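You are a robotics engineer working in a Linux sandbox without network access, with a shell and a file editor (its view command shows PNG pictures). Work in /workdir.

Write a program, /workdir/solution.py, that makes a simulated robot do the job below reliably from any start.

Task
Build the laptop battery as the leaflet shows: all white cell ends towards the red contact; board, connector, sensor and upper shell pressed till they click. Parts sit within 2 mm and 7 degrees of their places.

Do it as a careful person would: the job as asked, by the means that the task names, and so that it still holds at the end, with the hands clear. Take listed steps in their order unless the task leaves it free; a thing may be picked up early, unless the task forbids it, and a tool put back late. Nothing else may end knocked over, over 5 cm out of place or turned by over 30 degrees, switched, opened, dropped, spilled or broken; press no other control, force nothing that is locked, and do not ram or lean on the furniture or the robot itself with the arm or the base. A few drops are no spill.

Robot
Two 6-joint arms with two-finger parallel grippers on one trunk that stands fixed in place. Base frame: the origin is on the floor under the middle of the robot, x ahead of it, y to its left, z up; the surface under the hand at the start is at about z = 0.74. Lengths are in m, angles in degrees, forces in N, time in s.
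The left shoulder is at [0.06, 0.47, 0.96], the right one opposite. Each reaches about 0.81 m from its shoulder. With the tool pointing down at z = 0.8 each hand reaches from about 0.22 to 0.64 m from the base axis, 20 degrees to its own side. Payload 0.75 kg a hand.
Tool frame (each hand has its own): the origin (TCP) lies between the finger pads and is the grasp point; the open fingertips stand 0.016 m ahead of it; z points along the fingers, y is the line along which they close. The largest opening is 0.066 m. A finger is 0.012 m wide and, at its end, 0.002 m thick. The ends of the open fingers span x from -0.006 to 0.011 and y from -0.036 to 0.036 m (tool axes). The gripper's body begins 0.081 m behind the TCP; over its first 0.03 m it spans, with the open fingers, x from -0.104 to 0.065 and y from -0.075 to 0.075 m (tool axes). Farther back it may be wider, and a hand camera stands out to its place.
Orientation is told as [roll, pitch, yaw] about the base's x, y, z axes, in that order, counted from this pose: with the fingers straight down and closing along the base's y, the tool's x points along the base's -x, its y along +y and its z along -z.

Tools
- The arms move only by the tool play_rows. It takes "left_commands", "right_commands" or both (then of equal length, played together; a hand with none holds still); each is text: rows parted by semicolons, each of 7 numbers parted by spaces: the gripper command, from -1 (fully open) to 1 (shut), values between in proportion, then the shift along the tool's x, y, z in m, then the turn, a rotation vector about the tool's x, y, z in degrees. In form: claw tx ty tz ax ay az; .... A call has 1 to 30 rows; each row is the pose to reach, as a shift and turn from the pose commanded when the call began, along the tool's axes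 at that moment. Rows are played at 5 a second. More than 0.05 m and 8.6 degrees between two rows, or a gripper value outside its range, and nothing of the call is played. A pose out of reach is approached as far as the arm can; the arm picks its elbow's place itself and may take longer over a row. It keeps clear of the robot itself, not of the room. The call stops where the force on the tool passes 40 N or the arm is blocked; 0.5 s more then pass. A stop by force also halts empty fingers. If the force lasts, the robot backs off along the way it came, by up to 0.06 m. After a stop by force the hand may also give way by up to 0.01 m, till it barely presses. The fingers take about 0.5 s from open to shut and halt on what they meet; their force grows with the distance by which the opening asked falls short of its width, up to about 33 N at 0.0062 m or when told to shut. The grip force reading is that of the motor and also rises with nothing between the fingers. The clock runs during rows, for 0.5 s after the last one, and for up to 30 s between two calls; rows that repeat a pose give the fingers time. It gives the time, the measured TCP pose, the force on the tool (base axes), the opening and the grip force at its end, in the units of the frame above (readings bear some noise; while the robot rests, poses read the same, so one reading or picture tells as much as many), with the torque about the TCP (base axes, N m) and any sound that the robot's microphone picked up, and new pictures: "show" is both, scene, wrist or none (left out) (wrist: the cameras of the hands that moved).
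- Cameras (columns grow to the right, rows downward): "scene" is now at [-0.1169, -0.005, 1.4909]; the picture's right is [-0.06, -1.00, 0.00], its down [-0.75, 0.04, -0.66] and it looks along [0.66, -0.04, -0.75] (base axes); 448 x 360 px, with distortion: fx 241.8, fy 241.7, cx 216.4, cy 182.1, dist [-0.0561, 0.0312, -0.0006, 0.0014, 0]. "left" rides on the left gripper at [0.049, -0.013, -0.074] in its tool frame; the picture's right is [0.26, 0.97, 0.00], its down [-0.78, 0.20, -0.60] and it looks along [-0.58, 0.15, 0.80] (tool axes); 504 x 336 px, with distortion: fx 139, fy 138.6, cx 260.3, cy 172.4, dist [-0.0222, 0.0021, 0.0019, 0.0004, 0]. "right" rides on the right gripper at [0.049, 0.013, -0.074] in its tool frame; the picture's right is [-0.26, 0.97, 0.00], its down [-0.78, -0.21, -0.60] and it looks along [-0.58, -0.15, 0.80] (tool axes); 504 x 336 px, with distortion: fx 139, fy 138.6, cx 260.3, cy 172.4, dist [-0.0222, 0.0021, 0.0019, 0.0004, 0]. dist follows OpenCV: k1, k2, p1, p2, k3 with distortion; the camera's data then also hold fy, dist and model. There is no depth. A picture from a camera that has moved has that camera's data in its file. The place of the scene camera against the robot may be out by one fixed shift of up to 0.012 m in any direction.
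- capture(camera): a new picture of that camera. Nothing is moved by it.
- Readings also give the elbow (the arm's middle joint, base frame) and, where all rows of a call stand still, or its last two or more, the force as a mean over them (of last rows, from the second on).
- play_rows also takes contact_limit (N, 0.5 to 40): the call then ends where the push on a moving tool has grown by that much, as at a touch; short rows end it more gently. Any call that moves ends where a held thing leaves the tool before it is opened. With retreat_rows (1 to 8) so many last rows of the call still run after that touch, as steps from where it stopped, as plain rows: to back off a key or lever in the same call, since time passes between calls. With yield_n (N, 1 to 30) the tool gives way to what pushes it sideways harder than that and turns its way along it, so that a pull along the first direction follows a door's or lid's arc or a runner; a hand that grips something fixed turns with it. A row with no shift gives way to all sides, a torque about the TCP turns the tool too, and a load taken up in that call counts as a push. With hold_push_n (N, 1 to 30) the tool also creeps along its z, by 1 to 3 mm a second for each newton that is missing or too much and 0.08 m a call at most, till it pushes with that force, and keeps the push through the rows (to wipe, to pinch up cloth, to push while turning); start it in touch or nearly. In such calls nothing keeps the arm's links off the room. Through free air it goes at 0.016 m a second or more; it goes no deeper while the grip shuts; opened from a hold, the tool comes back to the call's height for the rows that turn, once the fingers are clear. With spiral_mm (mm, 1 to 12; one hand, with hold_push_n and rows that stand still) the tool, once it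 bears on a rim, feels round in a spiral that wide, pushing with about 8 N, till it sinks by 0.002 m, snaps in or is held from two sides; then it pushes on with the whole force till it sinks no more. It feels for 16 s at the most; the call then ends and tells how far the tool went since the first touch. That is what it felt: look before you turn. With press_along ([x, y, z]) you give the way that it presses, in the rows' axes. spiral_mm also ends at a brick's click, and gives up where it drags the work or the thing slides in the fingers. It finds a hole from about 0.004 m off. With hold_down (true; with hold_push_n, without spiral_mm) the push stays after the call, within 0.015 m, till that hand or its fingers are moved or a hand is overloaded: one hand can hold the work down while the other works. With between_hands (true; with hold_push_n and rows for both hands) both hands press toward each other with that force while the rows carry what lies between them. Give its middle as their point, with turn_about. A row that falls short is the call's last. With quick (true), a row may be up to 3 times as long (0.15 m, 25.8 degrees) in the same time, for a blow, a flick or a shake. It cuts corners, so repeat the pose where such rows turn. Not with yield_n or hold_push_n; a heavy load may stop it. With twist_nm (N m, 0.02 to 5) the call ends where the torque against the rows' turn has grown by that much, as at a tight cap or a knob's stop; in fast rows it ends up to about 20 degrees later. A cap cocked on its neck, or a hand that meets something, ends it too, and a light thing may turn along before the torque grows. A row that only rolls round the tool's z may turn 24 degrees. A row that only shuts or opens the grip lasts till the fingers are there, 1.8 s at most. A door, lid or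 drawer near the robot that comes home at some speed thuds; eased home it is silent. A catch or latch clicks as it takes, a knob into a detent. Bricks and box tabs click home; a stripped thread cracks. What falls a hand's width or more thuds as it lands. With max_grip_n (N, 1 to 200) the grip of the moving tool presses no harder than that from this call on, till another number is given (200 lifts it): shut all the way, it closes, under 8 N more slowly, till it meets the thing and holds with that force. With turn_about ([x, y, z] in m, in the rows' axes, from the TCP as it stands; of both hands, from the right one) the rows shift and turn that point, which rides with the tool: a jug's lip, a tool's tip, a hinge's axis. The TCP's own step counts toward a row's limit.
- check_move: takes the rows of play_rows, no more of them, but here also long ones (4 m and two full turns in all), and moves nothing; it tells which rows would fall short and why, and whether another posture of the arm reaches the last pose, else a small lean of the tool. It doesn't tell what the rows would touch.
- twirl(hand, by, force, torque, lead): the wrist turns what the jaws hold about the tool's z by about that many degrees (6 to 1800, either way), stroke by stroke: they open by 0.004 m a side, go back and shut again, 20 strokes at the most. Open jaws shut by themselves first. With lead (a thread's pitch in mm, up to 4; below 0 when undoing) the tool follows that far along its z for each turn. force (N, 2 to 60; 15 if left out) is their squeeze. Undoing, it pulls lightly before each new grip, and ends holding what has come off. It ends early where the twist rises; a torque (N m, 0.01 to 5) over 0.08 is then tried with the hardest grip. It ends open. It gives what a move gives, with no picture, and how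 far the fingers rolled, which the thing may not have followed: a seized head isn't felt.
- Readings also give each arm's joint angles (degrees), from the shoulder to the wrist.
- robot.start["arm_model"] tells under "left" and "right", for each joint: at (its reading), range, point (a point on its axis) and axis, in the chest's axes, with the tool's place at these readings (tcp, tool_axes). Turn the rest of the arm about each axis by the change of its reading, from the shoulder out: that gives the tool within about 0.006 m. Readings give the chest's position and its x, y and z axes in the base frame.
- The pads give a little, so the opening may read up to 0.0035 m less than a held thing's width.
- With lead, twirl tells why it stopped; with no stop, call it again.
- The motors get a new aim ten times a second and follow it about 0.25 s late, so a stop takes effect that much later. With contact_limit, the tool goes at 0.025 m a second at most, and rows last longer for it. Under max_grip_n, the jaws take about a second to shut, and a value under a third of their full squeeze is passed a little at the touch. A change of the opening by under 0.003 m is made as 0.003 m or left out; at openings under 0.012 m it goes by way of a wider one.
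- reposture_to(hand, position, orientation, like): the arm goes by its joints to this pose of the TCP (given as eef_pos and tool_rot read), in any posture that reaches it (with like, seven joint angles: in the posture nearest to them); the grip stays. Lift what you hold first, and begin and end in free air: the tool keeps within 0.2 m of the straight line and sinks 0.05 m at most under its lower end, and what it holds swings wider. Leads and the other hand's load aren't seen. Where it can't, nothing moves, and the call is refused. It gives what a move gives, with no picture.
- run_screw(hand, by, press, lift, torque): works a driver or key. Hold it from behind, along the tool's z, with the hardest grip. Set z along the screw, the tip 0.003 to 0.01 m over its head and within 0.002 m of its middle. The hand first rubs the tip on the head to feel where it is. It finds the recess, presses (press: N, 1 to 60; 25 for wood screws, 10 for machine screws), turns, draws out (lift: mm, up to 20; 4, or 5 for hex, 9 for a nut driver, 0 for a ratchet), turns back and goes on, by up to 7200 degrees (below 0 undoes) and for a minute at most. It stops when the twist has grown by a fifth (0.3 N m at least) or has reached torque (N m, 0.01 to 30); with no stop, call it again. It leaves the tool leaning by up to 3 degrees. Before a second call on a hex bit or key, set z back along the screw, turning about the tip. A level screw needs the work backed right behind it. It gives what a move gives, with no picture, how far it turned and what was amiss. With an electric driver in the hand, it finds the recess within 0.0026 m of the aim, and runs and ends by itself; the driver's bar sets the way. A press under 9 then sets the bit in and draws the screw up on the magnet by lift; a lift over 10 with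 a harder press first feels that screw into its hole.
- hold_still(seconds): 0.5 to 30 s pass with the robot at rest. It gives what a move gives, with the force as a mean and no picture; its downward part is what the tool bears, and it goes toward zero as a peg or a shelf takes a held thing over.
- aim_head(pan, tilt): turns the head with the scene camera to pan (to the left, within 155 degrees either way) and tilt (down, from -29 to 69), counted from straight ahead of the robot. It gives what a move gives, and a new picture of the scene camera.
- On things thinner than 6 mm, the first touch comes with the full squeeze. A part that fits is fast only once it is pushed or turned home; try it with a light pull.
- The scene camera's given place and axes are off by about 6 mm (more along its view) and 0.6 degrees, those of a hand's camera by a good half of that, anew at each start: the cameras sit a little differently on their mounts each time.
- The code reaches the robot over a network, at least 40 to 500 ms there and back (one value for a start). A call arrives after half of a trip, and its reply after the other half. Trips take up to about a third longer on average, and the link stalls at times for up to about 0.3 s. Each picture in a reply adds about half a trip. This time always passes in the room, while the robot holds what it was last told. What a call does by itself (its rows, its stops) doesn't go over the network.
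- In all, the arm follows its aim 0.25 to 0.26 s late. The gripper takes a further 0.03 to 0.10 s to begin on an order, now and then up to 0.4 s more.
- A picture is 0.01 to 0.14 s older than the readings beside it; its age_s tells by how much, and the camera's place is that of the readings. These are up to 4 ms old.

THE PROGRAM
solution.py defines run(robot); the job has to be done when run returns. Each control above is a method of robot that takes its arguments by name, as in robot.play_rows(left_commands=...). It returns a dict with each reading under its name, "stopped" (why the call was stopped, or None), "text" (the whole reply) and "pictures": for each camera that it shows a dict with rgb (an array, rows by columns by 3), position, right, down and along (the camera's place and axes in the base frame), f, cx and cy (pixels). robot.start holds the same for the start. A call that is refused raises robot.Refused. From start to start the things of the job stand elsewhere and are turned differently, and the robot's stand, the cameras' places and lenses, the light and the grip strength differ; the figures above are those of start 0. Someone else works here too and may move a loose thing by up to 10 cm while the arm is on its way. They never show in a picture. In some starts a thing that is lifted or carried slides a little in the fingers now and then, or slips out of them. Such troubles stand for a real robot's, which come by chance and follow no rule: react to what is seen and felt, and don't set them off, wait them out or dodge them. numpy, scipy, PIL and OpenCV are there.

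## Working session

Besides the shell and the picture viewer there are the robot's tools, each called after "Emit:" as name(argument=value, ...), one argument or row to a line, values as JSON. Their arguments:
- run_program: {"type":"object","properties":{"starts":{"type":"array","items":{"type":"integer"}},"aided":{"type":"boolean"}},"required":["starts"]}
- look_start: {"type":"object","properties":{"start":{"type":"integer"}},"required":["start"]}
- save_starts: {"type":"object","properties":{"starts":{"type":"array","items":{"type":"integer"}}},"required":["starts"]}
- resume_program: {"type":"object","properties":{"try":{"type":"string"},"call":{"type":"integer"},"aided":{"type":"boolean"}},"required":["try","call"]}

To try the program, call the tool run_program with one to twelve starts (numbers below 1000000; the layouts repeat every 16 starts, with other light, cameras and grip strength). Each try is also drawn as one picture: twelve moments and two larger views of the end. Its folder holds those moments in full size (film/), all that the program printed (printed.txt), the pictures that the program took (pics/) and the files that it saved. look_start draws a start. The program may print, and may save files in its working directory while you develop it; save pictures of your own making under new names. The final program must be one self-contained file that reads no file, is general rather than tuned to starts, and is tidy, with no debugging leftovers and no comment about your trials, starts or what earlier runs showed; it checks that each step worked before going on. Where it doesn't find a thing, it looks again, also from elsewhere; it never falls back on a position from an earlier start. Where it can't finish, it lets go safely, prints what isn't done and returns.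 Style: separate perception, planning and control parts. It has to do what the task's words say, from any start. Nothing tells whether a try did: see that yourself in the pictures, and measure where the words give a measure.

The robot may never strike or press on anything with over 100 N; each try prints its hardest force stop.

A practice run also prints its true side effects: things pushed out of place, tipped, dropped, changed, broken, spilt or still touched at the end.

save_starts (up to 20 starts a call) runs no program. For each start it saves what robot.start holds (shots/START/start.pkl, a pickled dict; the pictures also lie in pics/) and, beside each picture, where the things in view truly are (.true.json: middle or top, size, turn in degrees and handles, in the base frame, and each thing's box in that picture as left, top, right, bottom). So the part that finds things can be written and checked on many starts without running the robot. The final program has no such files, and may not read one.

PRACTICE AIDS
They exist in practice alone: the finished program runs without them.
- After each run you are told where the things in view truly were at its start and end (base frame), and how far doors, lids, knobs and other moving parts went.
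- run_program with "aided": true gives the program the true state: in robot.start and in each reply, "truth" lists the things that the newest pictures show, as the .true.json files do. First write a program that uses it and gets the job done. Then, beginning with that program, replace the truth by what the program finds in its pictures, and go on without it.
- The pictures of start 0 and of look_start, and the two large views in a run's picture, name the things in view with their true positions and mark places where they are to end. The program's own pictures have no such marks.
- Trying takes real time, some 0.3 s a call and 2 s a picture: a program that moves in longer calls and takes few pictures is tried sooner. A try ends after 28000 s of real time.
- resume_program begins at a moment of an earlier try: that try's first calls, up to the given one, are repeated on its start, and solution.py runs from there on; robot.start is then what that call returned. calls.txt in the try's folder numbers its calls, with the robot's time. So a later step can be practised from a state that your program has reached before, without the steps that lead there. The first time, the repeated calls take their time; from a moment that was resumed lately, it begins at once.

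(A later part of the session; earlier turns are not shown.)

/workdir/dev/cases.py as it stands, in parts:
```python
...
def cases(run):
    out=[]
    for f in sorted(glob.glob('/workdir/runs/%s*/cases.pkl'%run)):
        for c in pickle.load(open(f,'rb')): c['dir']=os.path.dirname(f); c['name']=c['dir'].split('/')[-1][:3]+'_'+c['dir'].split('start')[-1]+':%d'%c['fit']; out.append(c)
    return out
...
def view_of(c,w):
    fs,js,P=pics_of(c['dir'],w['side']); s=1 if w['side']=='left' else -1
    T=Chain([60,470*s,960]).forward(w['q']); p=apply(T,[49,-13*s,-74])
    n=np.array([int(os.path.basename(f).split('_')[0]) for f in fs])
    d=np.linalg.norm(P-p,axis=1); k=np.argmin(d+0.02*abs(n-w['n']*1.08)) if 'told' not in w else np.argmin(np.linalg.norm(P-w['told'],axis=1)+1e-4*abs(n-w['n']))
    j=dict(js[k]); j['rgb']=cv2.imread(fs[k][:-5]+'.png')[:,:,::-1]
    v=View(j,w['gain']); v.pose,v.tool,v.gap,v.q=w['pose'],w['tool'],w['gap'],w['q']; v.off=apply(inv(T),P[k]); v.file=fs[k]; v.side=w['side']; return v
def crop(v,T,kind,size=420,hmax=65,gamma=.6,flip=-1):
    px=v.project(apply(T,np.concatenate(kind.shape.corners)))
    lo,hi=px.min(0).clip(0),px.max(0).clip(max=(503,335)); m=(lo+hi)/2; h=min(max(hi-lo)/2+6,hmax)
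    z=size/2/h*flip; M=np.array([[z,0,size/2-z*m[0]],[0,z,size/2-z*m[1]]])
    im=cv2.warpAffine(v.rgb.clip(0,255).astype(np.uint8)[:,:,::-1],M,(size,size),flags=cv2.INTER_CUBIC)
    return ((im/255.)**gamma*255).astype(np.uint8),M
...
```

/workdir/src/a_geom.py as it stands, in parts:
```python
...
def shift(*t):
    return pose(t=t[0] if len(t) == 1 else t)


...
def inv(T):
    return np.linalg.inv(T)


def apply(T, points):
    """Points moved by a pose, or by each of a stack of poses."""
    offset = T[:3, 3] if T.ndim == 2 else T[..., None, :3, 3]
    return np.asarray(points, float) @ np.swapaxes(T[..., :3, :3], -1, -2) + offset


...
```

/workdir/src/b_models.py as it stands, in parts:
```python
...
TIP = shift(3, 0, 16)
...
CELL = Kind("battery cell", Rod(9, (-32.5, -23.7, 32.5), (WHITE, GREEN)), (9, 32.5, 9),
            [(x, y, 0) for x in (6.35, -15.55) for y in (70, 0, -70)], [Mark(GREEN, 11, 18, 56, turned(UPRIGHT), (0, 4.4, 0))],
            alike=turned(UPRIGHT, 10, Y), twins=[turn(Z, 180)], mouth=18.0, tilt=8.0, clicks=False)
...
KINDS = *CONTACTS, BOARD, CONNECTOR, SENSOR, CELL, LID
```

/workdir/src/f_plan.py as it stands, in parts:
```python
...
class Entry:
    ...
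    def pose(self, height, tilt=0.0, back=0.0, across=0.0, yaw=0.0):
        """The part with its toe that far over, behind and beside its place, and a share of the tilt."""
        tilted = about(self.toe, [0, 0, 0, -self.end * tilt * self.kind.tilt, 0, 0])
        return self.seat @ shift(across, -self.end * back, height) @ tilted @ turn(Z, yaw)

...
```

View /workdir/v/a.png

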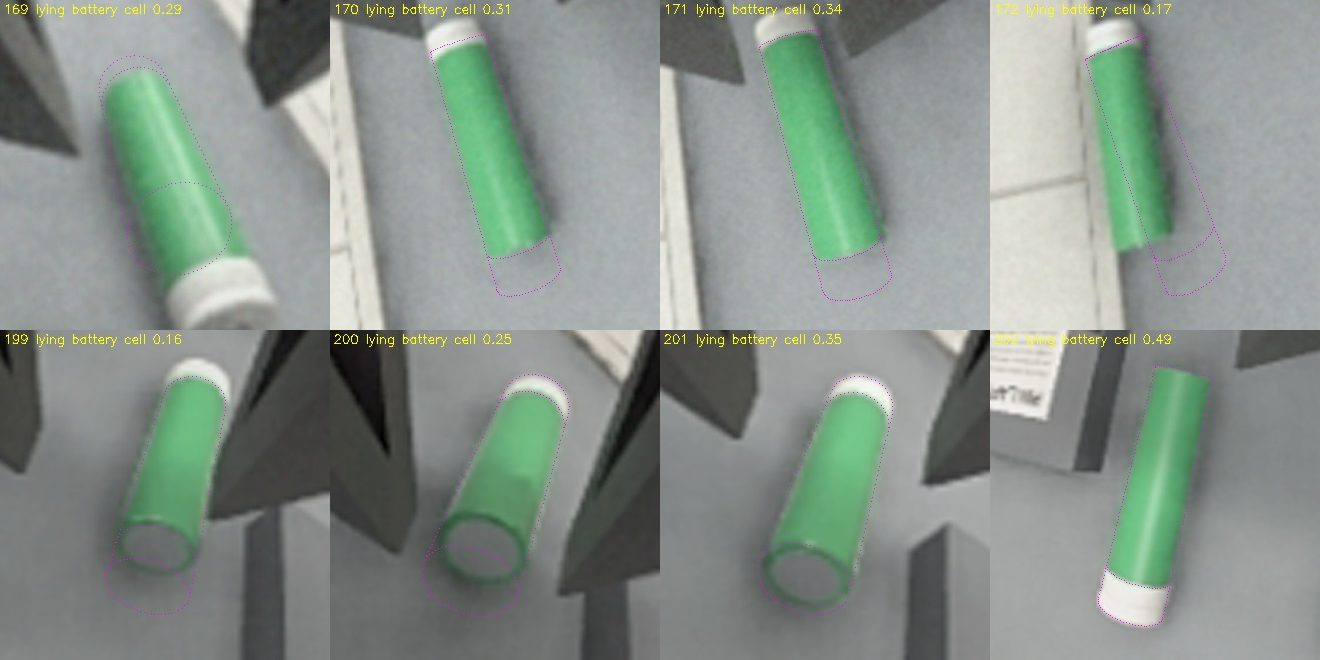

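```bash
cd /workdir; cat src/c_fit.py; cat dev/cases.py dev/plan1.py dev/lib.py
```

```text
# ======================================================================================
# Perception: pictures, and the fitting of shapes to their edges
# ======================================================================================

class View:
    """One picture with its lens and the believed pose of its camera."""

    BLUR = 0.6

    def __init__(self, picture, gain=1.0):
        self.lens = np.array([[picture["f"], 0, picture["cx"]],
                              [0, picture["fy"], picture["cy"]], [0, 0, 1]])
        self.dist = np.array(picture["dist"], float)
        axes = np.array([picture["right"], picture["down"], picture["along"]], float).T
        self.told = pose(Rotation.from_matrix(axes).as_matrix(),
                         1000 * np.array(picture["position"]))
        self.pose = self.told.copy()
        self.rgb = np.asarray(picture["rgb"], np.float32) * np.float32(gain)
        self.height, self.width = self.rgb.shape[:2]
        self.arm = self.q = self.tool = self.gap = None

    def pixels(self, points):
        """Pixels of points that are given in the camera's frame."""
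        depth = np.maximum(points[..., 2], 1.0)
        x, y = points[..., 0] / depth, points[..., 1] / depth
        k1, k2, p1, p2, k3 = self.dist
        r2 = np.minimum(x * x + y * y, 9.0)
        gain = 1 + r2 * (k1 + r2 * (k2 + r2 * k3))
        u = x * gain + 2 * p1 * x * y + p2 * (r2 + 2 * x * x)
        v = y * gain + p1 * (r2 + 2 * y * y) + 2 * p2 * x * y
        return np.stack([u, v], -1) * self.lens.diagonal()[:2] + self.lens[:2, 2]

    def project(self, points):
        return self.pixels(apply(inv(self.pose), points))

    def rays(self, pixels):
        """Directions, in the base frame, in which pixels look."""
        flat = cv2.undistortPointsIter(np.array(pixels, float).reshape(-1, 1, 2), self.lens,
                                       self.dist, None, None, (3, 20, 1e-6)).reshape(-1, 2)
        return np.c_[flat, np.ones(len(flat))] @ self.pose[:3, :3].T

    def on_level(self, pixels, z):
        rays, eye = self.rays(pixels), self.pose[:3, 3]
        return eye + rays * ((z - eye[2]) / rays[:, 2:])

    def inside(self, pixels, margin=3):
        return ((pixels > margin) & (pixels < np.array([self.width, self.height]) - 1 - margin)).all(-1)

    @property
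    def hand(self):
        """The fingers that stand in the picture."""
        return [] if self.tool is None else fingers(self.tool, self.gap)

    @functools.lru_cache(maxsize=8)
    def slopes(self, smooth):
        """The picture's gradient (rows, columns, direction, colour), a pixel weight that
        evens out strong and faint edges, and the local brightness."""
        soft = cv2.GaussianBlur(self.rgb, (0, 0), smooth)
        slope = np.stack(np.gradient(soft, axis=(1, 0)), 2)
        step = np.sqrt((slope ** 2).sum((2, 3))) * np.float32(2.5 * self.width_of_edge(smooth))
        step = cv2.GaussianBlur(cv2.dilate(step, np.ones((5, 5))), (0, 0), 1.5)
        return slope, 1 / (step + 25), cv2.GaussianBlur(self.rgb.mean(2), (0, 0), 3)

    def width_of_edge(self, smooth):
        return np.sqrt(self.BLUR ** 2 + smooth ** 2 + 1 / 3)


def cast(bodies, eye, rays, shrink=0.0):
    """Depth and shaded colour of what rays meet among (shape, pose) pairs."""
    first = np.full(len(rays), np.inf)
    colour = np.tile(TABLE_TONE, (len(rays), 1))
    for shape, T in bodies:
        centre = T[:3, 3] - eye
        near = np.flatnonzero(centre @ centre - (rays @ centre) ** 2 / (rays ** 2).sum(1) < shape.radius ** 2)
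        if len(near):
            t, tone, normal = shape.cast(-centre @ T[:3, :3], rays[near] @ T[:3, :3], shrink)
            hit = t < first[near]
            first[near[hit]] = t[hit]
            colour[near[hit]] = tone[hit] * (0.6 + 0.4 * np.maximum(normal[hit] @ T[2, :3], 0))[:, None]
    return first, colour


class Outline:
    """Points along the visible edges of some bodies, grouped into short pieces, each with
    the contrast that the bodies' colours let one expect."""

    STEP, PIECE = 1.0, 9

    def __init__(self, view, bodies, others=(), reach=260.0):
        self.view = view
        self.eyes = [apply(inv(T), view.pose[:3, 3]) for _, T in bodies]
        edges = self.edges(bodies)
        probe = view.pixels(edges[:, :1] + np.linspace(0, 1, 9)[:, None] * np.diff(edges, axis=1))
        pace = np.linalg.norm(np.diff(probe, axis=1), axis=2).clip(1e-3, 150)
        run = np.c_[np.zeros(len(pace)), pace.cumsum(1)]
        count = np.ceil(run[:, -1] / self.STEP).astype(int)
        self.edge = np.repeat(np.arange(len(edges)), count)
        self.along = np.concatenate([np.interp((np.arange(n) + 0.5) / n * r[-1], r, np.linspace(0, 1, 9))
                                     for n, r in zip(count, run)])
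        self.part = 1.0 / count[self.edge]
        self.length = run[self.edge, -1] * self.part
        self.piece = self.edge * 1000 + np.concatenate([np.arange(n) * max(1, round(n / self.PIECE)) // n
                                                        for n in count])
        points = self.points(edges)
        self.keep((points[:, 2] > 12) & view.inside(view.pixels(points), 4)
                  & (np.linalg.norm(points, axis=1) < reach))
        eye, scene = view.pose[:3, 3], list(bodies) + list(others)
        rays = apply(view.pose, self.points(edges)) - eye
        self.keep(cast(scene, eye, rays, 0.03)[0] > 1)
        if not len(self.edge):
            self.expected = np.zeros((0, 3))
            return
        pixels, normals = self.locate(edges)
        first, count = np.unique(self.piece, return_index=True, return_counts=True)[1:]
        middle = first + count // 2
        ahead, behind = (cast(scene, eye, view.rays(pixels[middle] + side * normals[middle]))[1]
                         for side in (0.15, -0.15))
        self.expected = 2 * (ahead - behind) / (ahead + behind).mean(1, keepdims=True)

    def keep(self, chosen):
        self.edge, self.along = self.edge[chosen], self.along[chosen]
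        self.part, self.length = self.part[chosen], self.length[chosen]
        self.piece = np.unique(self.piece[chosen], return_inverse=True)[1]

    def edges(self, bodies):
        camera = inv(self.view.pose)
        return np.concatenate([apply(camera @ T, shape.outline(eye))
                               for (shape, T), eye in zip(bodies, self.eyes)])

    def points(self, edges, ahead=0.0):
        t = (self.along + ahead * self.part)[:, None]
        return edges[self.edge, 0] * (1 - t) + edges[self.edge, 1] * t

    def locate(self, edges):
        pixels = self.view.pixels(self.points(edges))
        run = self.view.pixels(self.points(edges, 0.1)) - pixels
        normals = run[:, ::-1] * [1, -1]
        return pixels, normals / (np.linalg.norm(normals, axis=1, keepdims=True) + 1e-12)

    def scores(self, points, normals, chosen, smooth):
        """From -1 to 1, for each of a stack of placings of the chosen points: how well the
        picture shows the expected contrasts there. Hue counts for more than shade."""
        view = self.view
        slope, weight, _ = view.slopes(smooth)
        wanted = 3 * self.expected - 2 * self.expected.mean(1, keepdims=True)
        wanted = (wanted / (np.linalg.norm(wanted, axis=1, keepdims=True) + 1))[self.piece[chosen]].astype(np.float32)
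        at = view.pixels(points).astype(np.float32)
        total = 0.0
        for k in (0, 1):
            seen = cv2.remap(slope[:, :, k] * weight[..., None], at, None, cv2.INTER_LINEAR)
            total += seen.reshape(len(at), -1) @ (wanted * normals[:, k:k + 1]).ravel()
        return total * 2.5 * view.width_of_edge(smooth) / (np.linalg.norm(wanted, axis=1).sum() + 1e-6)

    def agreement(self, bodies, smooth=0.6):
        if len(self.edge) < 10:
            return 0.0
        edges = self.edges(bodies)
        return float(self.scores(self.points(edges)[None], self.locate(edges)[1], slice(None), smooth)[0])

    def linearise(self, place, x, spread):
        """Some of the points, their normals, and how they move for each parameter's spread."""
        size = np.linalg.norm(self.expected, axis=1)[self.piece]
        chosen = np.flatnonzero(size >= min(0.3, np.median(size)))
        chosen = chosen[::1 + len(chosen) // 400]
        edges = self.edges(place(x))
        points, normals = self.points(edges)[chosen], self.locate(edges)[1][chosen]
        moves = np.stack([self.points(self.edges(place(x + 0.01 * e)))[chosen] - points for e in np.diag(spread)])
        across = ((self.view.pixels(points + moves) - self.view.pixels(points)) * normals).sum(2)
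        return chosen, points, normals, 100 * moves, 100 * across

    def equations(self, place, x, smooth):
        """Normal equations for a step of the parameters x of place(x). The picture's gradient
        is explained by blurred edges whose contrasts are solved for along with the step."""
        view, size = self.view, len(x)
        slope, weight, level = view.slopes(smooth)
        pixels, normals = self.locate(self.edges(place(x)))
        moves = np.stack([((view.pixels(self.points(self.edges(place(x + 0.01 * e)))) - pixels) * normals).sum(1)
                          for e in np.eye(size)], 1) * 100
        width = view.width_of_edge(smooth)
        radius = int(np.ceil(2.4 * width))
        grid = np.array([g for g in itertools.product(range(-radius, radius + 1), repeat=2)
                         if np.hypot(*g) <= radius + 0.5])
        near = np.rint(pixels).astype(int)[:, None] + grid
        offset = near - pixels[:, None]
        bell = np.exp(-(offset ** 2).sum(2) / (2 * width ** 2)) / (2 * np.pi * width ** 2)
        bell *= self.length[:, None] * view.inside(near, 0)
        flank = bell * (offset * normals[:, None]).sum(2) / width ** 2
        cells, row = np.unique(near[..., 1].clip(0, view.height - 1) * view.width
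                               + near[..., 0].clip(0, view.width - 1), return_inverse=True)
        row = (2 * row.reshape(bell.shape)[..., None] + [0, 1]).ravel()
        starts = np.arange(len(pixels) + 1) * 2 * len(grid)

        def spread(values):
            return sparse.csc_matrix(((values[..., None] * normals[:, None]).ravel(), row, starts),
                                     (2 * len(cells), len(pixels)))

        member = sparse.csr_matrix((np.ones(len(pixels)), self.piece, np.arange(len(pixels) + 1)))
        drawn, moved = (spread(bell) @ member).tocsr(), spread(flank)
        seen = slope.reshape(-1, 2, 3)[cells].reshape(-1, 3)
        even = np.repeat(weight.ravel()[cells], 2) * 3.3
        centre = near[:, len(grid) // 2]
        bright = member.T @ level[centre[:, 1].clip(0, view.height - 1),
                                  centre[:, 0].clip(0, view.width - 1)] / np.bincount(self.piece)
        likely = self.expected * bright[:, None]
        firm = 1 / (0.6 * np.linalg.norm(likely, axis=1) + 0.15 * bright + 3) ** 2
        trust = even
        for _ in range(2):
            weighted = sparse.diags(trust) @ drawn
            solver = splu((weighted.T @ weighted + sparse.diags(firm)).tocsc())
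            contrast = solver.solve(weighted.T @ (seen * trust[:, None]) + firm[:, None] * likely)
            left = seen - drawn @ contrast
            used, misfit = trust, (left ** 2).sum(1) * even ** 2
            trust = even / np.sqrt(1 + np.repeat(misfit[::2] + misfit[1::2], 2) * width ** 2 / 0.2)
        H, g = np.zeros((size, size)), np.zeros(size)
        for k in range(3):
            J = (moved @ (contrast[self.piece, k:k + 1] * moves)) * used[:, None]
            cross = weighted.T @ J
            H += J.T @ J - cross.T @ solver.solve(cross)
            g += J.T @ (left[:, k] * used)
        return H, g


class Fit:
    """Fits parameters, which are expected within `spread` of zero, to pictures. A sight is a
    view, a function from the parameters to (shape, pose) pairs, and bodies that may hide them."""

    def __init__(self, sights, spread, x=None, reach=260.0):
        self.sights, self.spread, self.reach = sights, np.asarray(spread, float), reach
        self.x = np.zeros(len(spread)) if x is None else np.array(x, float)
        self.information = np.zeros((len(spread), len(spread)))
        self.agreement = self.length = 0.0

    def outlines(self):
        found = [(Outline(view, place(self.x), others, self.reach), place) for view, place, others in self.sights]
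        return [(outline, place) for outline, place in found if len(outline.edge) >= 10]

    def search(self, scales=(3.0, 1.6, 0.8), swarm=1500):
        """Move to the best agreement that a swarm finds as it is narrowed scale by scale."""
        parts = [(outline, *outline.linearise(place, self.x, self.spread)) for outline, place in self.outlines()]
        if not parts:
            return self
        chance, size = np.random.default_rng(len(parts[0][2])), len(self.x)
        across = np.concatenate([part[-1] for part in parts], 1)
        steps = np.r_[np.zeros((1, size)), chance.normal(size=(swarm, size))]
        for scale in np.repeat(scales, 3):
            score = np.mean([outline.scores(points + np.tensordot(steps, moves, 1), normals, chosen, scale)
                             for outline, chosen, points, normals, moves, _ in parts], 0)
            best = steps[np.argsort(0.002 * ((steps + self.x / self.spread) ** 2).sum(1) - score)[:20]]
            tight = 4 * np.eye(size) + across @ across.T * size / (across.shape[1] * scale ** 2)
            noise = chance.normal(size=(300, size)) @ np.linalg.inv(np.linalg.cholesky(tight))
            steps = np.r_[best, np.repeat(best, 15, 0) + noise]
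        self.x = self.x + best[0] * self.spread
        return self

    def refine(self, smoothing=(1.0, 0.6)):
        prior = np.diag(self.spread ** -2.0)
        for smooth in smoothing:
            outlines = self.outlines()
            for _ in range(5 if outlines else 0):
                H, g = map(sum, zip(*(outline.equations(place, self.x, smooth) for outline, place in outlines)))
                step = np.linalg.solve(H + prior, g - prior @ self.x)
                self.x, self.information = self.x + 1.2 * step, H
                if step @ H @ step < 1.0:
                    break
        self.length = sum(len(outline.edge) for outline, _ in outlines)
        self.agreement = sum(len(outline.edge) * outline.agreement(place(self.x))
                             for outline, place in outlines) / max(self.length, 1)
        return self

    @property
    def covariance(self):
        return np.linalg.inv(self.information + np.diag(self.spread ** -2.0))
from lib import *
def cases(run):
    out=[]
    for f in sorted(glob.glob('/workdir/runs/%s*/cases.pkl'%run)):
        for c in pickle.load(open(f,'rb')): c['dir']=os.path.dirname(f); c['name']=c['dir'].split('/')[-1][:3]+'_'+c['dir'].split('start')[-1]+':%d'%c['fit']; out.append(c)
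    return out
@functools.lru_cache(None)
def pics_of(d,side):
    fs=sorted(glob.glob('%s/pics/*_%s.json'%(d,side)),key=lambda f:int(os.path.basename(f).split('_')[0])); js=[json.load(open(f)) for f in fs]
    return fs,js,np.array([j['position'] for j in js])*1000
def view_of(c,w):
    fs,js,P=pics_of(c['dir'],w['side']); s=1 if w['side']=='left' else -1
    T=Chain([60,470*s,960]).forward(w['q']); p=apply(T,[49,-13*s,-74])
    n=np.array([int(os.path.basename(f).split('_')[0]) for f in fs])
    d=np.linalg.norm(P-p,axis=1); k=np.argmin(d+0.02*abs(n-w['n']*1.08)) if 'told' not in w else np.argmin(np.linalg.norm(P-w['told'],axis=1)+1e-4*abs(n-w['n']))
    j=dict(js[k]); j['rgb']=cv2.imread(fs[k][:-5]+'.png')[:,:,::-1]
    v=View(j,w['gain']); v.pose,v.tool,v.gap,v.q=w['pose'],w['tool'],w['gap'],w['q']; v.off=apply(inv(T),P[k]); v.file=fs[k]; v.side=w['side']; return v
def crop(v,T,kind,size=420,hmax=65,gamma=.6,flip=-1):
    px=v.project(apply(T,np.concatenate(kind.shape.corners)))
    lo,hi=px.min(0).clip(0),px.max(0).clip(max=(503,335)); m=(lo+hi)/2; h=min(max(hi-lo)/2+6,hmax)
    z=size/2/h*flip; M=np.array([[z,0,size/2-z*m[0]],[0,z,size/2-z*m[1]]])
    im=cv2.warpAffine(v.rgb.clip(0,255).astype(np.uint8)[:,:,::-1],M,(size,size),flags=cv2.INTER_CUBIC)
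    return ((im/255.)**gamma*255).astype(np.uint8),M
def draw(im,M,v,bodies,others=(),col=(255,0,255)):
    o=Outline(v,bodies,others,400)
    if len(o.edge):
        for u,w in o.locate(o.edges(bodies))[0]@M[:,:2].T+M[:,2]:
            if 0<=u<im.shape[1]-1 and 0<=w<im.shape[0]-1: im[int(w+.5),int(u+.5)]=col
    return im
from lib import *
for s in map(int,sys.argv[1:]):
    B=Bench(); B.shell=shift(SHELL_AT(s)); B.parts=[Part(k,T) for k,T in truth_parts(s)]
    f='/tmp/clut%d.pkl'%(s%16)
    if s%16<12:
        if not os.path.exists(f):
            D,V,S=survey(16+s%16); off=D['shell'][:3,3]-SHELL_AT(s)
            for v in V+[S]:
                v.pose=shift(-off)@v.pose
                if v.tool is not None: v.tool=shift(-off)@v.tool
            c=Survey(V+[S],[]).clutter(B.solids()); pickle.dump(c.__dict__,open(f,'wb'))
        B.clutter=Clutter.__new__(Clutter); B.clutter.__dict__=pickle.load(open(f,'rb'))
    else: B.clutter=Clutter(np.zeros((100,200),np.float32),np.pad(np.ones((85,110)),((10,5),(45,45))))
    arms=[FakeArm('left'),FakeArm('right')]; P=Planner(B,arms); line=[]; t=time.time()
    for kind in KINDS:
        for place in kind.places:
            loose=[p for p in B.parts if p.kind is kind and p.place is None]
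            if not loose: continue
            plans=[(P.holds(p,place),p) for p in loose[:1 if kind is not CELL else 6]]; ok=[x for x in plans if x[0][1]]
            if not ok or min(x[0][0] for x in ok)>12:
                p=loose[0]; r=P.pull(p); line.append("PULL(%s)"%(r and (r[0].side[0],describe(r[1]),r[2][:2].round(),(r[3][:2,3]-p.lying[:2,3]).round()),))
                if r: p.lying=r[3]; ok=[x for x in [(P.holds(p,place),p)] if x[0][1]]
            if not ok: line.append(kind.name[:3]+':NONE'); p=loose[0]
            else:
                (c,series),p=min(ok,key=lambda x:x[0][0]); g=series[0]; T=p.lying@g.tool
                d=B.clutter.depth(apply(T,BODY_POINTS))
                line.append('%s:%s %.1f%s'%(kind.name.split()[-1][:3] if kind not in CONTACTS else kind.name[:2],''.join(g.arm.side[0] if g.in_air else g.arm.side[0].upper() for g in series),c,'!%d'%d if d>0 else ''))
            p.place=place; p.lying=B.seat(place)
    print(s,'%.0fs'%(time.time()-t),' '.join(line),flush=True)
import glob,pickle,sys,time,os,json
sys.path.insert(0,'/workdir/dev')
for _f in sorted(glob.glob('/workdir/src/[a-z]_*.py')): exec(compile(open(_f).read(),_f,'exec'))
from mont import mont,bgr,zoom
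np.set_printoptions(suppress=True,linewidth=200,precision=2)
if 'TABLE_TONE' not in globals(): TABLE_TONE=np.array([125.,132,138])
def overlay(view,bodies,others=(),crop=None,z=4,gamma=0.6,reach=400,col=(0,255,0)):
    o=Outline(view,bodies,others,reach)
    px=o.locate(o.edges(bodies))[0] if len(o.edge) else np.zeros((0,2))
    if crop is None:
        lo=np.maximum(px.min(0)-8,0).astype(int); hi=np.minimum(px.max(0)+8,[view.width,view.height]).astype(int); crop=(*lo,*hi)
    im=bgr({'rgb':view.rgb.clip(0,255).astype(np.uint8)},crop,z,False,gamma)
    for u,v in (px-crop[:2]+.5)*z:
        if 0<=u<im.shape[1] and 0<=v<im.shape[0]: im[int(v),int(u)]=col
    return im
def load(run): return pickle.load(open(glob.glob('/workdir/runs/%s/D.pkl'%run)[0],'rb'))
def pic(d): return d['o']['pictures'][d['side']]
def trace_fit(*a): pass
def trace_call(*a): pass
def note(*a): pass
def survey(s):
    D=load('012_start%d'%s); views=[]
    for d in D['views']:
        v=View(d['pic']); v.pose,v.tool,v.gap,v.q,v.side=d['pose'],d['tool'],d['gap'],d['q'],d['side']; views.append(v)
    S=View(D['scene']); S.rgb*=table_gain(S,D['shell'])
    for vs in(views[:9],views[9:]):
        g=np.median([table_gain(v,D['shell']) for v in vs[:4]],0)
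        for v in vs: v.rgb*=g
    return D,views,S
def truth_pose(t):
    T=shift(np.array(t['centre'])*1000); n=t['name']
    if 'contact' in n: return T@turn(Z,t['yaw'])
    if n in('control board','connector','heat sensor'): return T@turn(Z,t['yaw']+270)@turn(Y,t['tilt'])
    return T@turn(Z,t['yaw']+90)@turn(X,0)
def truth_parts(s):
    names={k.name:k for k in KINDS}; seen={}
    for f in sorted(glob.glob('/workdir/shots/%d/pics/*.true.json'%(s%16))):
        for t in json.load(open(f))['things']:
            if t['name'] in names: seen[tuple(t['centre'])]=(names[t['name']],truth_pose(t))
    return list(seen.values())

SHELL_AT=lambda s:np.array([448+50*(s%16 in(9,10,11)),[-40,60,-90,60,160,10,110,10,-40,-40,60,60,-40,-40,110,60][s%16],740.])
class FakeArm:
    def __init__(s,side):
        s.side,s.sign=side,1 if side=='left' else -1; s.chain=Chain([60,470*s.sign,960]); s.calibration=Calibration(s.chain); s.opening=66; s.mishaps=[]
        s.q=s.calibration.posture(pointing([300,380*s.sign,1010],-30*s.sign))
    def solids(s): return []
    tool=property(lambda s:s.calibration.tool(s.q))
def describe(T):
    return 'lean %.0f'%np.degrees(np.arccos(-T[2,2]))
def load_state(run,k):
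    S=pickle.load(open(glob.glob('/workdir/runs/%s*/st/%d.pkl'%(run,k))[0],'rb')); B=Bench(); B.shell,B.play=S['shell'],S['play']
    B.clutter=Clutter.__new__(Clutter); B.clutter.__dict__.update(S['clutter'])
    for d in S['parts']:
        p=Part(KINDS[d['kind']],d['lying']); p.__dict__.update(d,kind=p.kind); p.place=None if d['place'] is None else p.kind.places[d['place']]; B.parts.append(p)
    arms=[FakeArm('left'),FakeArm('right')]
    for a,d in zip(arms,S['arms']): a.calibration.x,a.calibration.P,a.calibration.q=d['cal']
    return B,arms,Planner(B,arms)
def trace_case(*a): pass
```

```bash
cd /workdir; cat src/a_geom.py | sed -n 1,175p
```

```text
import collections
import functools
import itertools
import re

import cv2
import numpy as np
from scipy import sparse
from scipy.sparse.linalg import splu
from scipy.spatial import ConvexHull
from scipy.spatial.transform import Rotation

# ======================================================================================
# Geometry. Lengths are in mm, angles in degrees, poses are 4 x 4 matrices.
# ======================================================================================

X, Y, Z = np.eye(3)
TABLE_Z = 740.0


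def unit(v):
    return np.asarray(v, float) / np.linalg.norm(v)


def pose(R=np.eye(3), t=(0, 0, 0)):
    T = np.eye(4)
    T[:3, :3], T[:3, 3] = R, t
    return T


def shift(*t):
    return pose(t=t[0] if len(t) == 1 else t)


def turn(axis, angle=1.0):
    return pose(cv2.Rodrigues(np.radians(np.asarray(axis, float) * angle))[0])


def inv(T):
    return np.linalg.inv(T)


def apply(T, points):
    """Points moved by a pose, or by each of a stack of poses."""
    offset = T[:3, 3] if T.ndim == 2 else T[..., None, :3, 3]
    return np.asarray(points, float) @ np.swapaxes(T[..., :3, :3], -1, -2) + offset


def from_vector(v):
    """The pose for a shift and a rotation vector."""
    return shift(v[:3]) @ turn(v[3:])


def to_vector(T):
    return np.r_[T[:3, 3], Rotation.from_matrix(T[:3, :3]).as_rotvec(degrees=True)]


def about(frame, v):
    """The motion v, told in the given frame, as a motion of the frame's parent."""
    return frame @ from_vector(v) @ inv(frame)


def distance(A, B):
    """How far two poses lie apart, in mm and degrees."""
    v = to_vector(inv(A) @ B)
    return np.linalg.norm(v[:3]), np.linalg.norm(v[3:])


def between(A, B, step=30.0, angle=6.0):
    """Poses along the straight way from A to B, without A."""
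    v = to_vector(inv(A) @ B)
    count = int(max(np.linalg.norm(v[:3]) / step, np.linalg.norm(v[3:]) / angle)) + 1
    return [A @ from_vector(v * k / count) for k in range(1, count + 1)]


def swing(a, b):
    """The least turn that takes direction a to direction b."""
    axis = np.cross(a, b)
    return turn(axis / (np.linalg.norm(axis) + 1e-12), np.degrees(np.arctan2(np.linalg.norm(axis), a @ b)))


def heading(v):
    return np.degrees(np.arctan2(v[1], v[0]))


def wrap(angle):
    return (angle + 180.0) % 360.0 - 180.0


class Shape:
    """Coloured convex solids and the edges that they show in a picture."""

    CORNERS = np.array(list(itertools.product((0, 1), repeat=3)))
    BOX_EDGES = np.array([(a, a | b) for a in range(8) for b in (1, 2, 4) if not a & b])

    def __init__(self):
        self.planes, self.colours, self.corners = [], [], []
        self.edges = np.zeros((0, 2, 3))

    def box(self, x, y, z, colour, edges=True):
        span = np.sort(np.array([x, y, z], float))
        corners = span[np.arange(3), self.CORNERS]
        self.planes.append(np.c_[np.r_[np.eye(3), -np.eye(3)], np.r_[-span[:, 1], span[:, 0]]])
        self.colours.append(colour)
        self.corners.append(corners)
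        return self.lines(corners[self.BOX_EDGES]) if edges else self

    def hull(self, points, colour):
        self.planes.append(np.unique(ConvexHull(points).equations.round(4), axis=0))
        self.colours.append(colour)
        self.corners.append(np.array(points, float))
        return self

    def patch(self, x, y, z, colour):
        """A flat mark on a face; the span across the face is a single number."""
        spans = [np.array(s, float) if np.ndim(s) else s + np.array([-0.01, 0.01]) for s in (x, y, z)]
        edges = Shape().box(*spans, colour).edges
        flat = [np.ndim(s) for s in (x, y, z)].index(0)
        return self.box(*spans, colour, False).lines(edges[(edges[:, :, flat] == spans[flat][0]).all(1)])

    def lines(self, edges):
        self.edges = np.concatenate([self.edges, np.asarray(edges, float)])
        return self

    def radius(self):
        return np.linalg.norm(np.concatenate(self.corners), axis=1).max()

    def outline(self, eye):
        """The edges for an eye at that place."""
        return self.edges

    def clearance(self, points):
        """At least how far points lie outside the solids."""
        return np.min([(points @ planes[:, :3].T + planes[:, 3]).max(-1) for planes in self.planes], 0)

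    def cast(self, eye, rays, shrink=0.0):
        """Where each ray first enters a solid (in ray lengths), its colour and its normal."""
        first = np.full(len(rays), np.inf)
        colour, normal = np.zeros((2, len(rays), 3))
        for planes, tone in zip(self.planes, self.colours):
            slope = rays @ planes[:, :3].T
            slope[slope == 0] = 1e-9
            t = -(planes[:, :3] @ eye + planes[:, 3] + shrink) / slope
            entry = np.where(slope < 0, t, -np.inf)
            near = entry.max(1)
            hit = (near < np.where(slope > 0, t, np.inf).min(1)) & (near > 0) & (near < first)
            first[hit], colour[hit] = near[hit], tone
            normal[hit] = planes[entry[hit].argmax(1), :3]
        return first, colour, normal


class Rod(Shape):
    """A round bar along y, in lengths of different colours."""

    SIDES = 24

    def __init__(self, radius, ends, colours):
        super().__init__()
        angles = np.arange(self.SIDES) * 2 * np.pi / self.SIDES
        ring = 1.005 * radius * np.c_[np.cos(angles), np.zeros(self.SIDES), np.sin(angles)]
        self.rings = [ring + y * Y for y in ends]
        for first, second, colour in zip(self.rings, self.rings[1:], colours):
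            self.hull(np.r_[first, second], colour)
        for ring in self.rings:
            self.lines(np.stack([ring, np.roll(ring, 1, 0)], 1))

    def outline(self, eye):
        across = self.rings[0][:, ::2] - eye[::2]
        bearing = (across[:, 0] * eye[2] - across[:, 1] * eye[0]) / np.linalg.norm(across, axis=1)
        return np.r_[self.edges, [(first[k], second[k]) for k in (bearing.argmin(), bearing.argmax())
                                  for first, second in zip(self.rings, self.rings[1:])]]
```

```bash
cd /workdir; cat > dev/cell1.py <<'E'
from cases import *
C=[c for c in cases('016') if KINDS[c['kind']] is CELL]
print(len(C))
ims=[]
for c in C:
    v=view_of(c,c['views'][-1]); T=c['T']; eye=apply(inv(T),v.pose[:3,3]); 
    u=abs(eye[1])-32.5; 
    face=u/np.linalg.norm(eye-[0,np.sign(eye[1])*32.5,0])
    if face>0.4:
        im,M=crop(v,T,CELL,260,gamma=1); cv2.putText(im,'%s %s %.2f'%(c['name'],c['tag'],face),(3,13),0,.42,(0,255,255),1); ims.append(im)
print(len(ims))
ims=ims[:20]
while len(ims)%5: ims.append(ims[0]*0)
cv2.imwrite('/workdir/v/a.png',np.vstack([np.hstack(ims[i:i+5]) for i in range(0,len(ims),5)]))
for c in C:
    if c['name'] in ('016_50:171','016_57:203'):
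        tool=c['views'][-1]['tool']; print(c['name'],'tool axes',tool[:3,:3].T,'in cell',apply(inv(c['T']),(tool@shift(0,0,15)@TIP)[:3,3]), c['true'])
E
dev/py dev/cell1.py
```

```text
137
20
016_50:171 tool axes [[-0.07  1.    0.03]
 [ 0.77  0.03  0.64]
 [ 0.64  0.07 -0.77]] in cell [-0.36 21.09  3.16] {'name': 'battery cell', 'centre': [0.628, -0.053, 0.749], 'size': [0.065, 0.018, 0.018], 'yaw': -88.0, 'tilt': 0, 'foot_top_z': [0.74, 0.758], 'at': array([618., -58., 749.])}
016_57:203 tool axes [[ 0.93  0.26  0.28]
 [ 0.09 -0.86  0.5 ]
 [ 0.37 -0.44 -0.82]] in cell [-0.73 19.85 -3.57] {'name': 'battery cell', 'centre': [0.662, 0.082, 0.749], 'size': [0.065, 0.018, 0.018], 'yaw': 6.0, 'tilt': 0, 'foot_top_z': [0.74, 0.758], 'at': array([650.,  72., 749.])}
```

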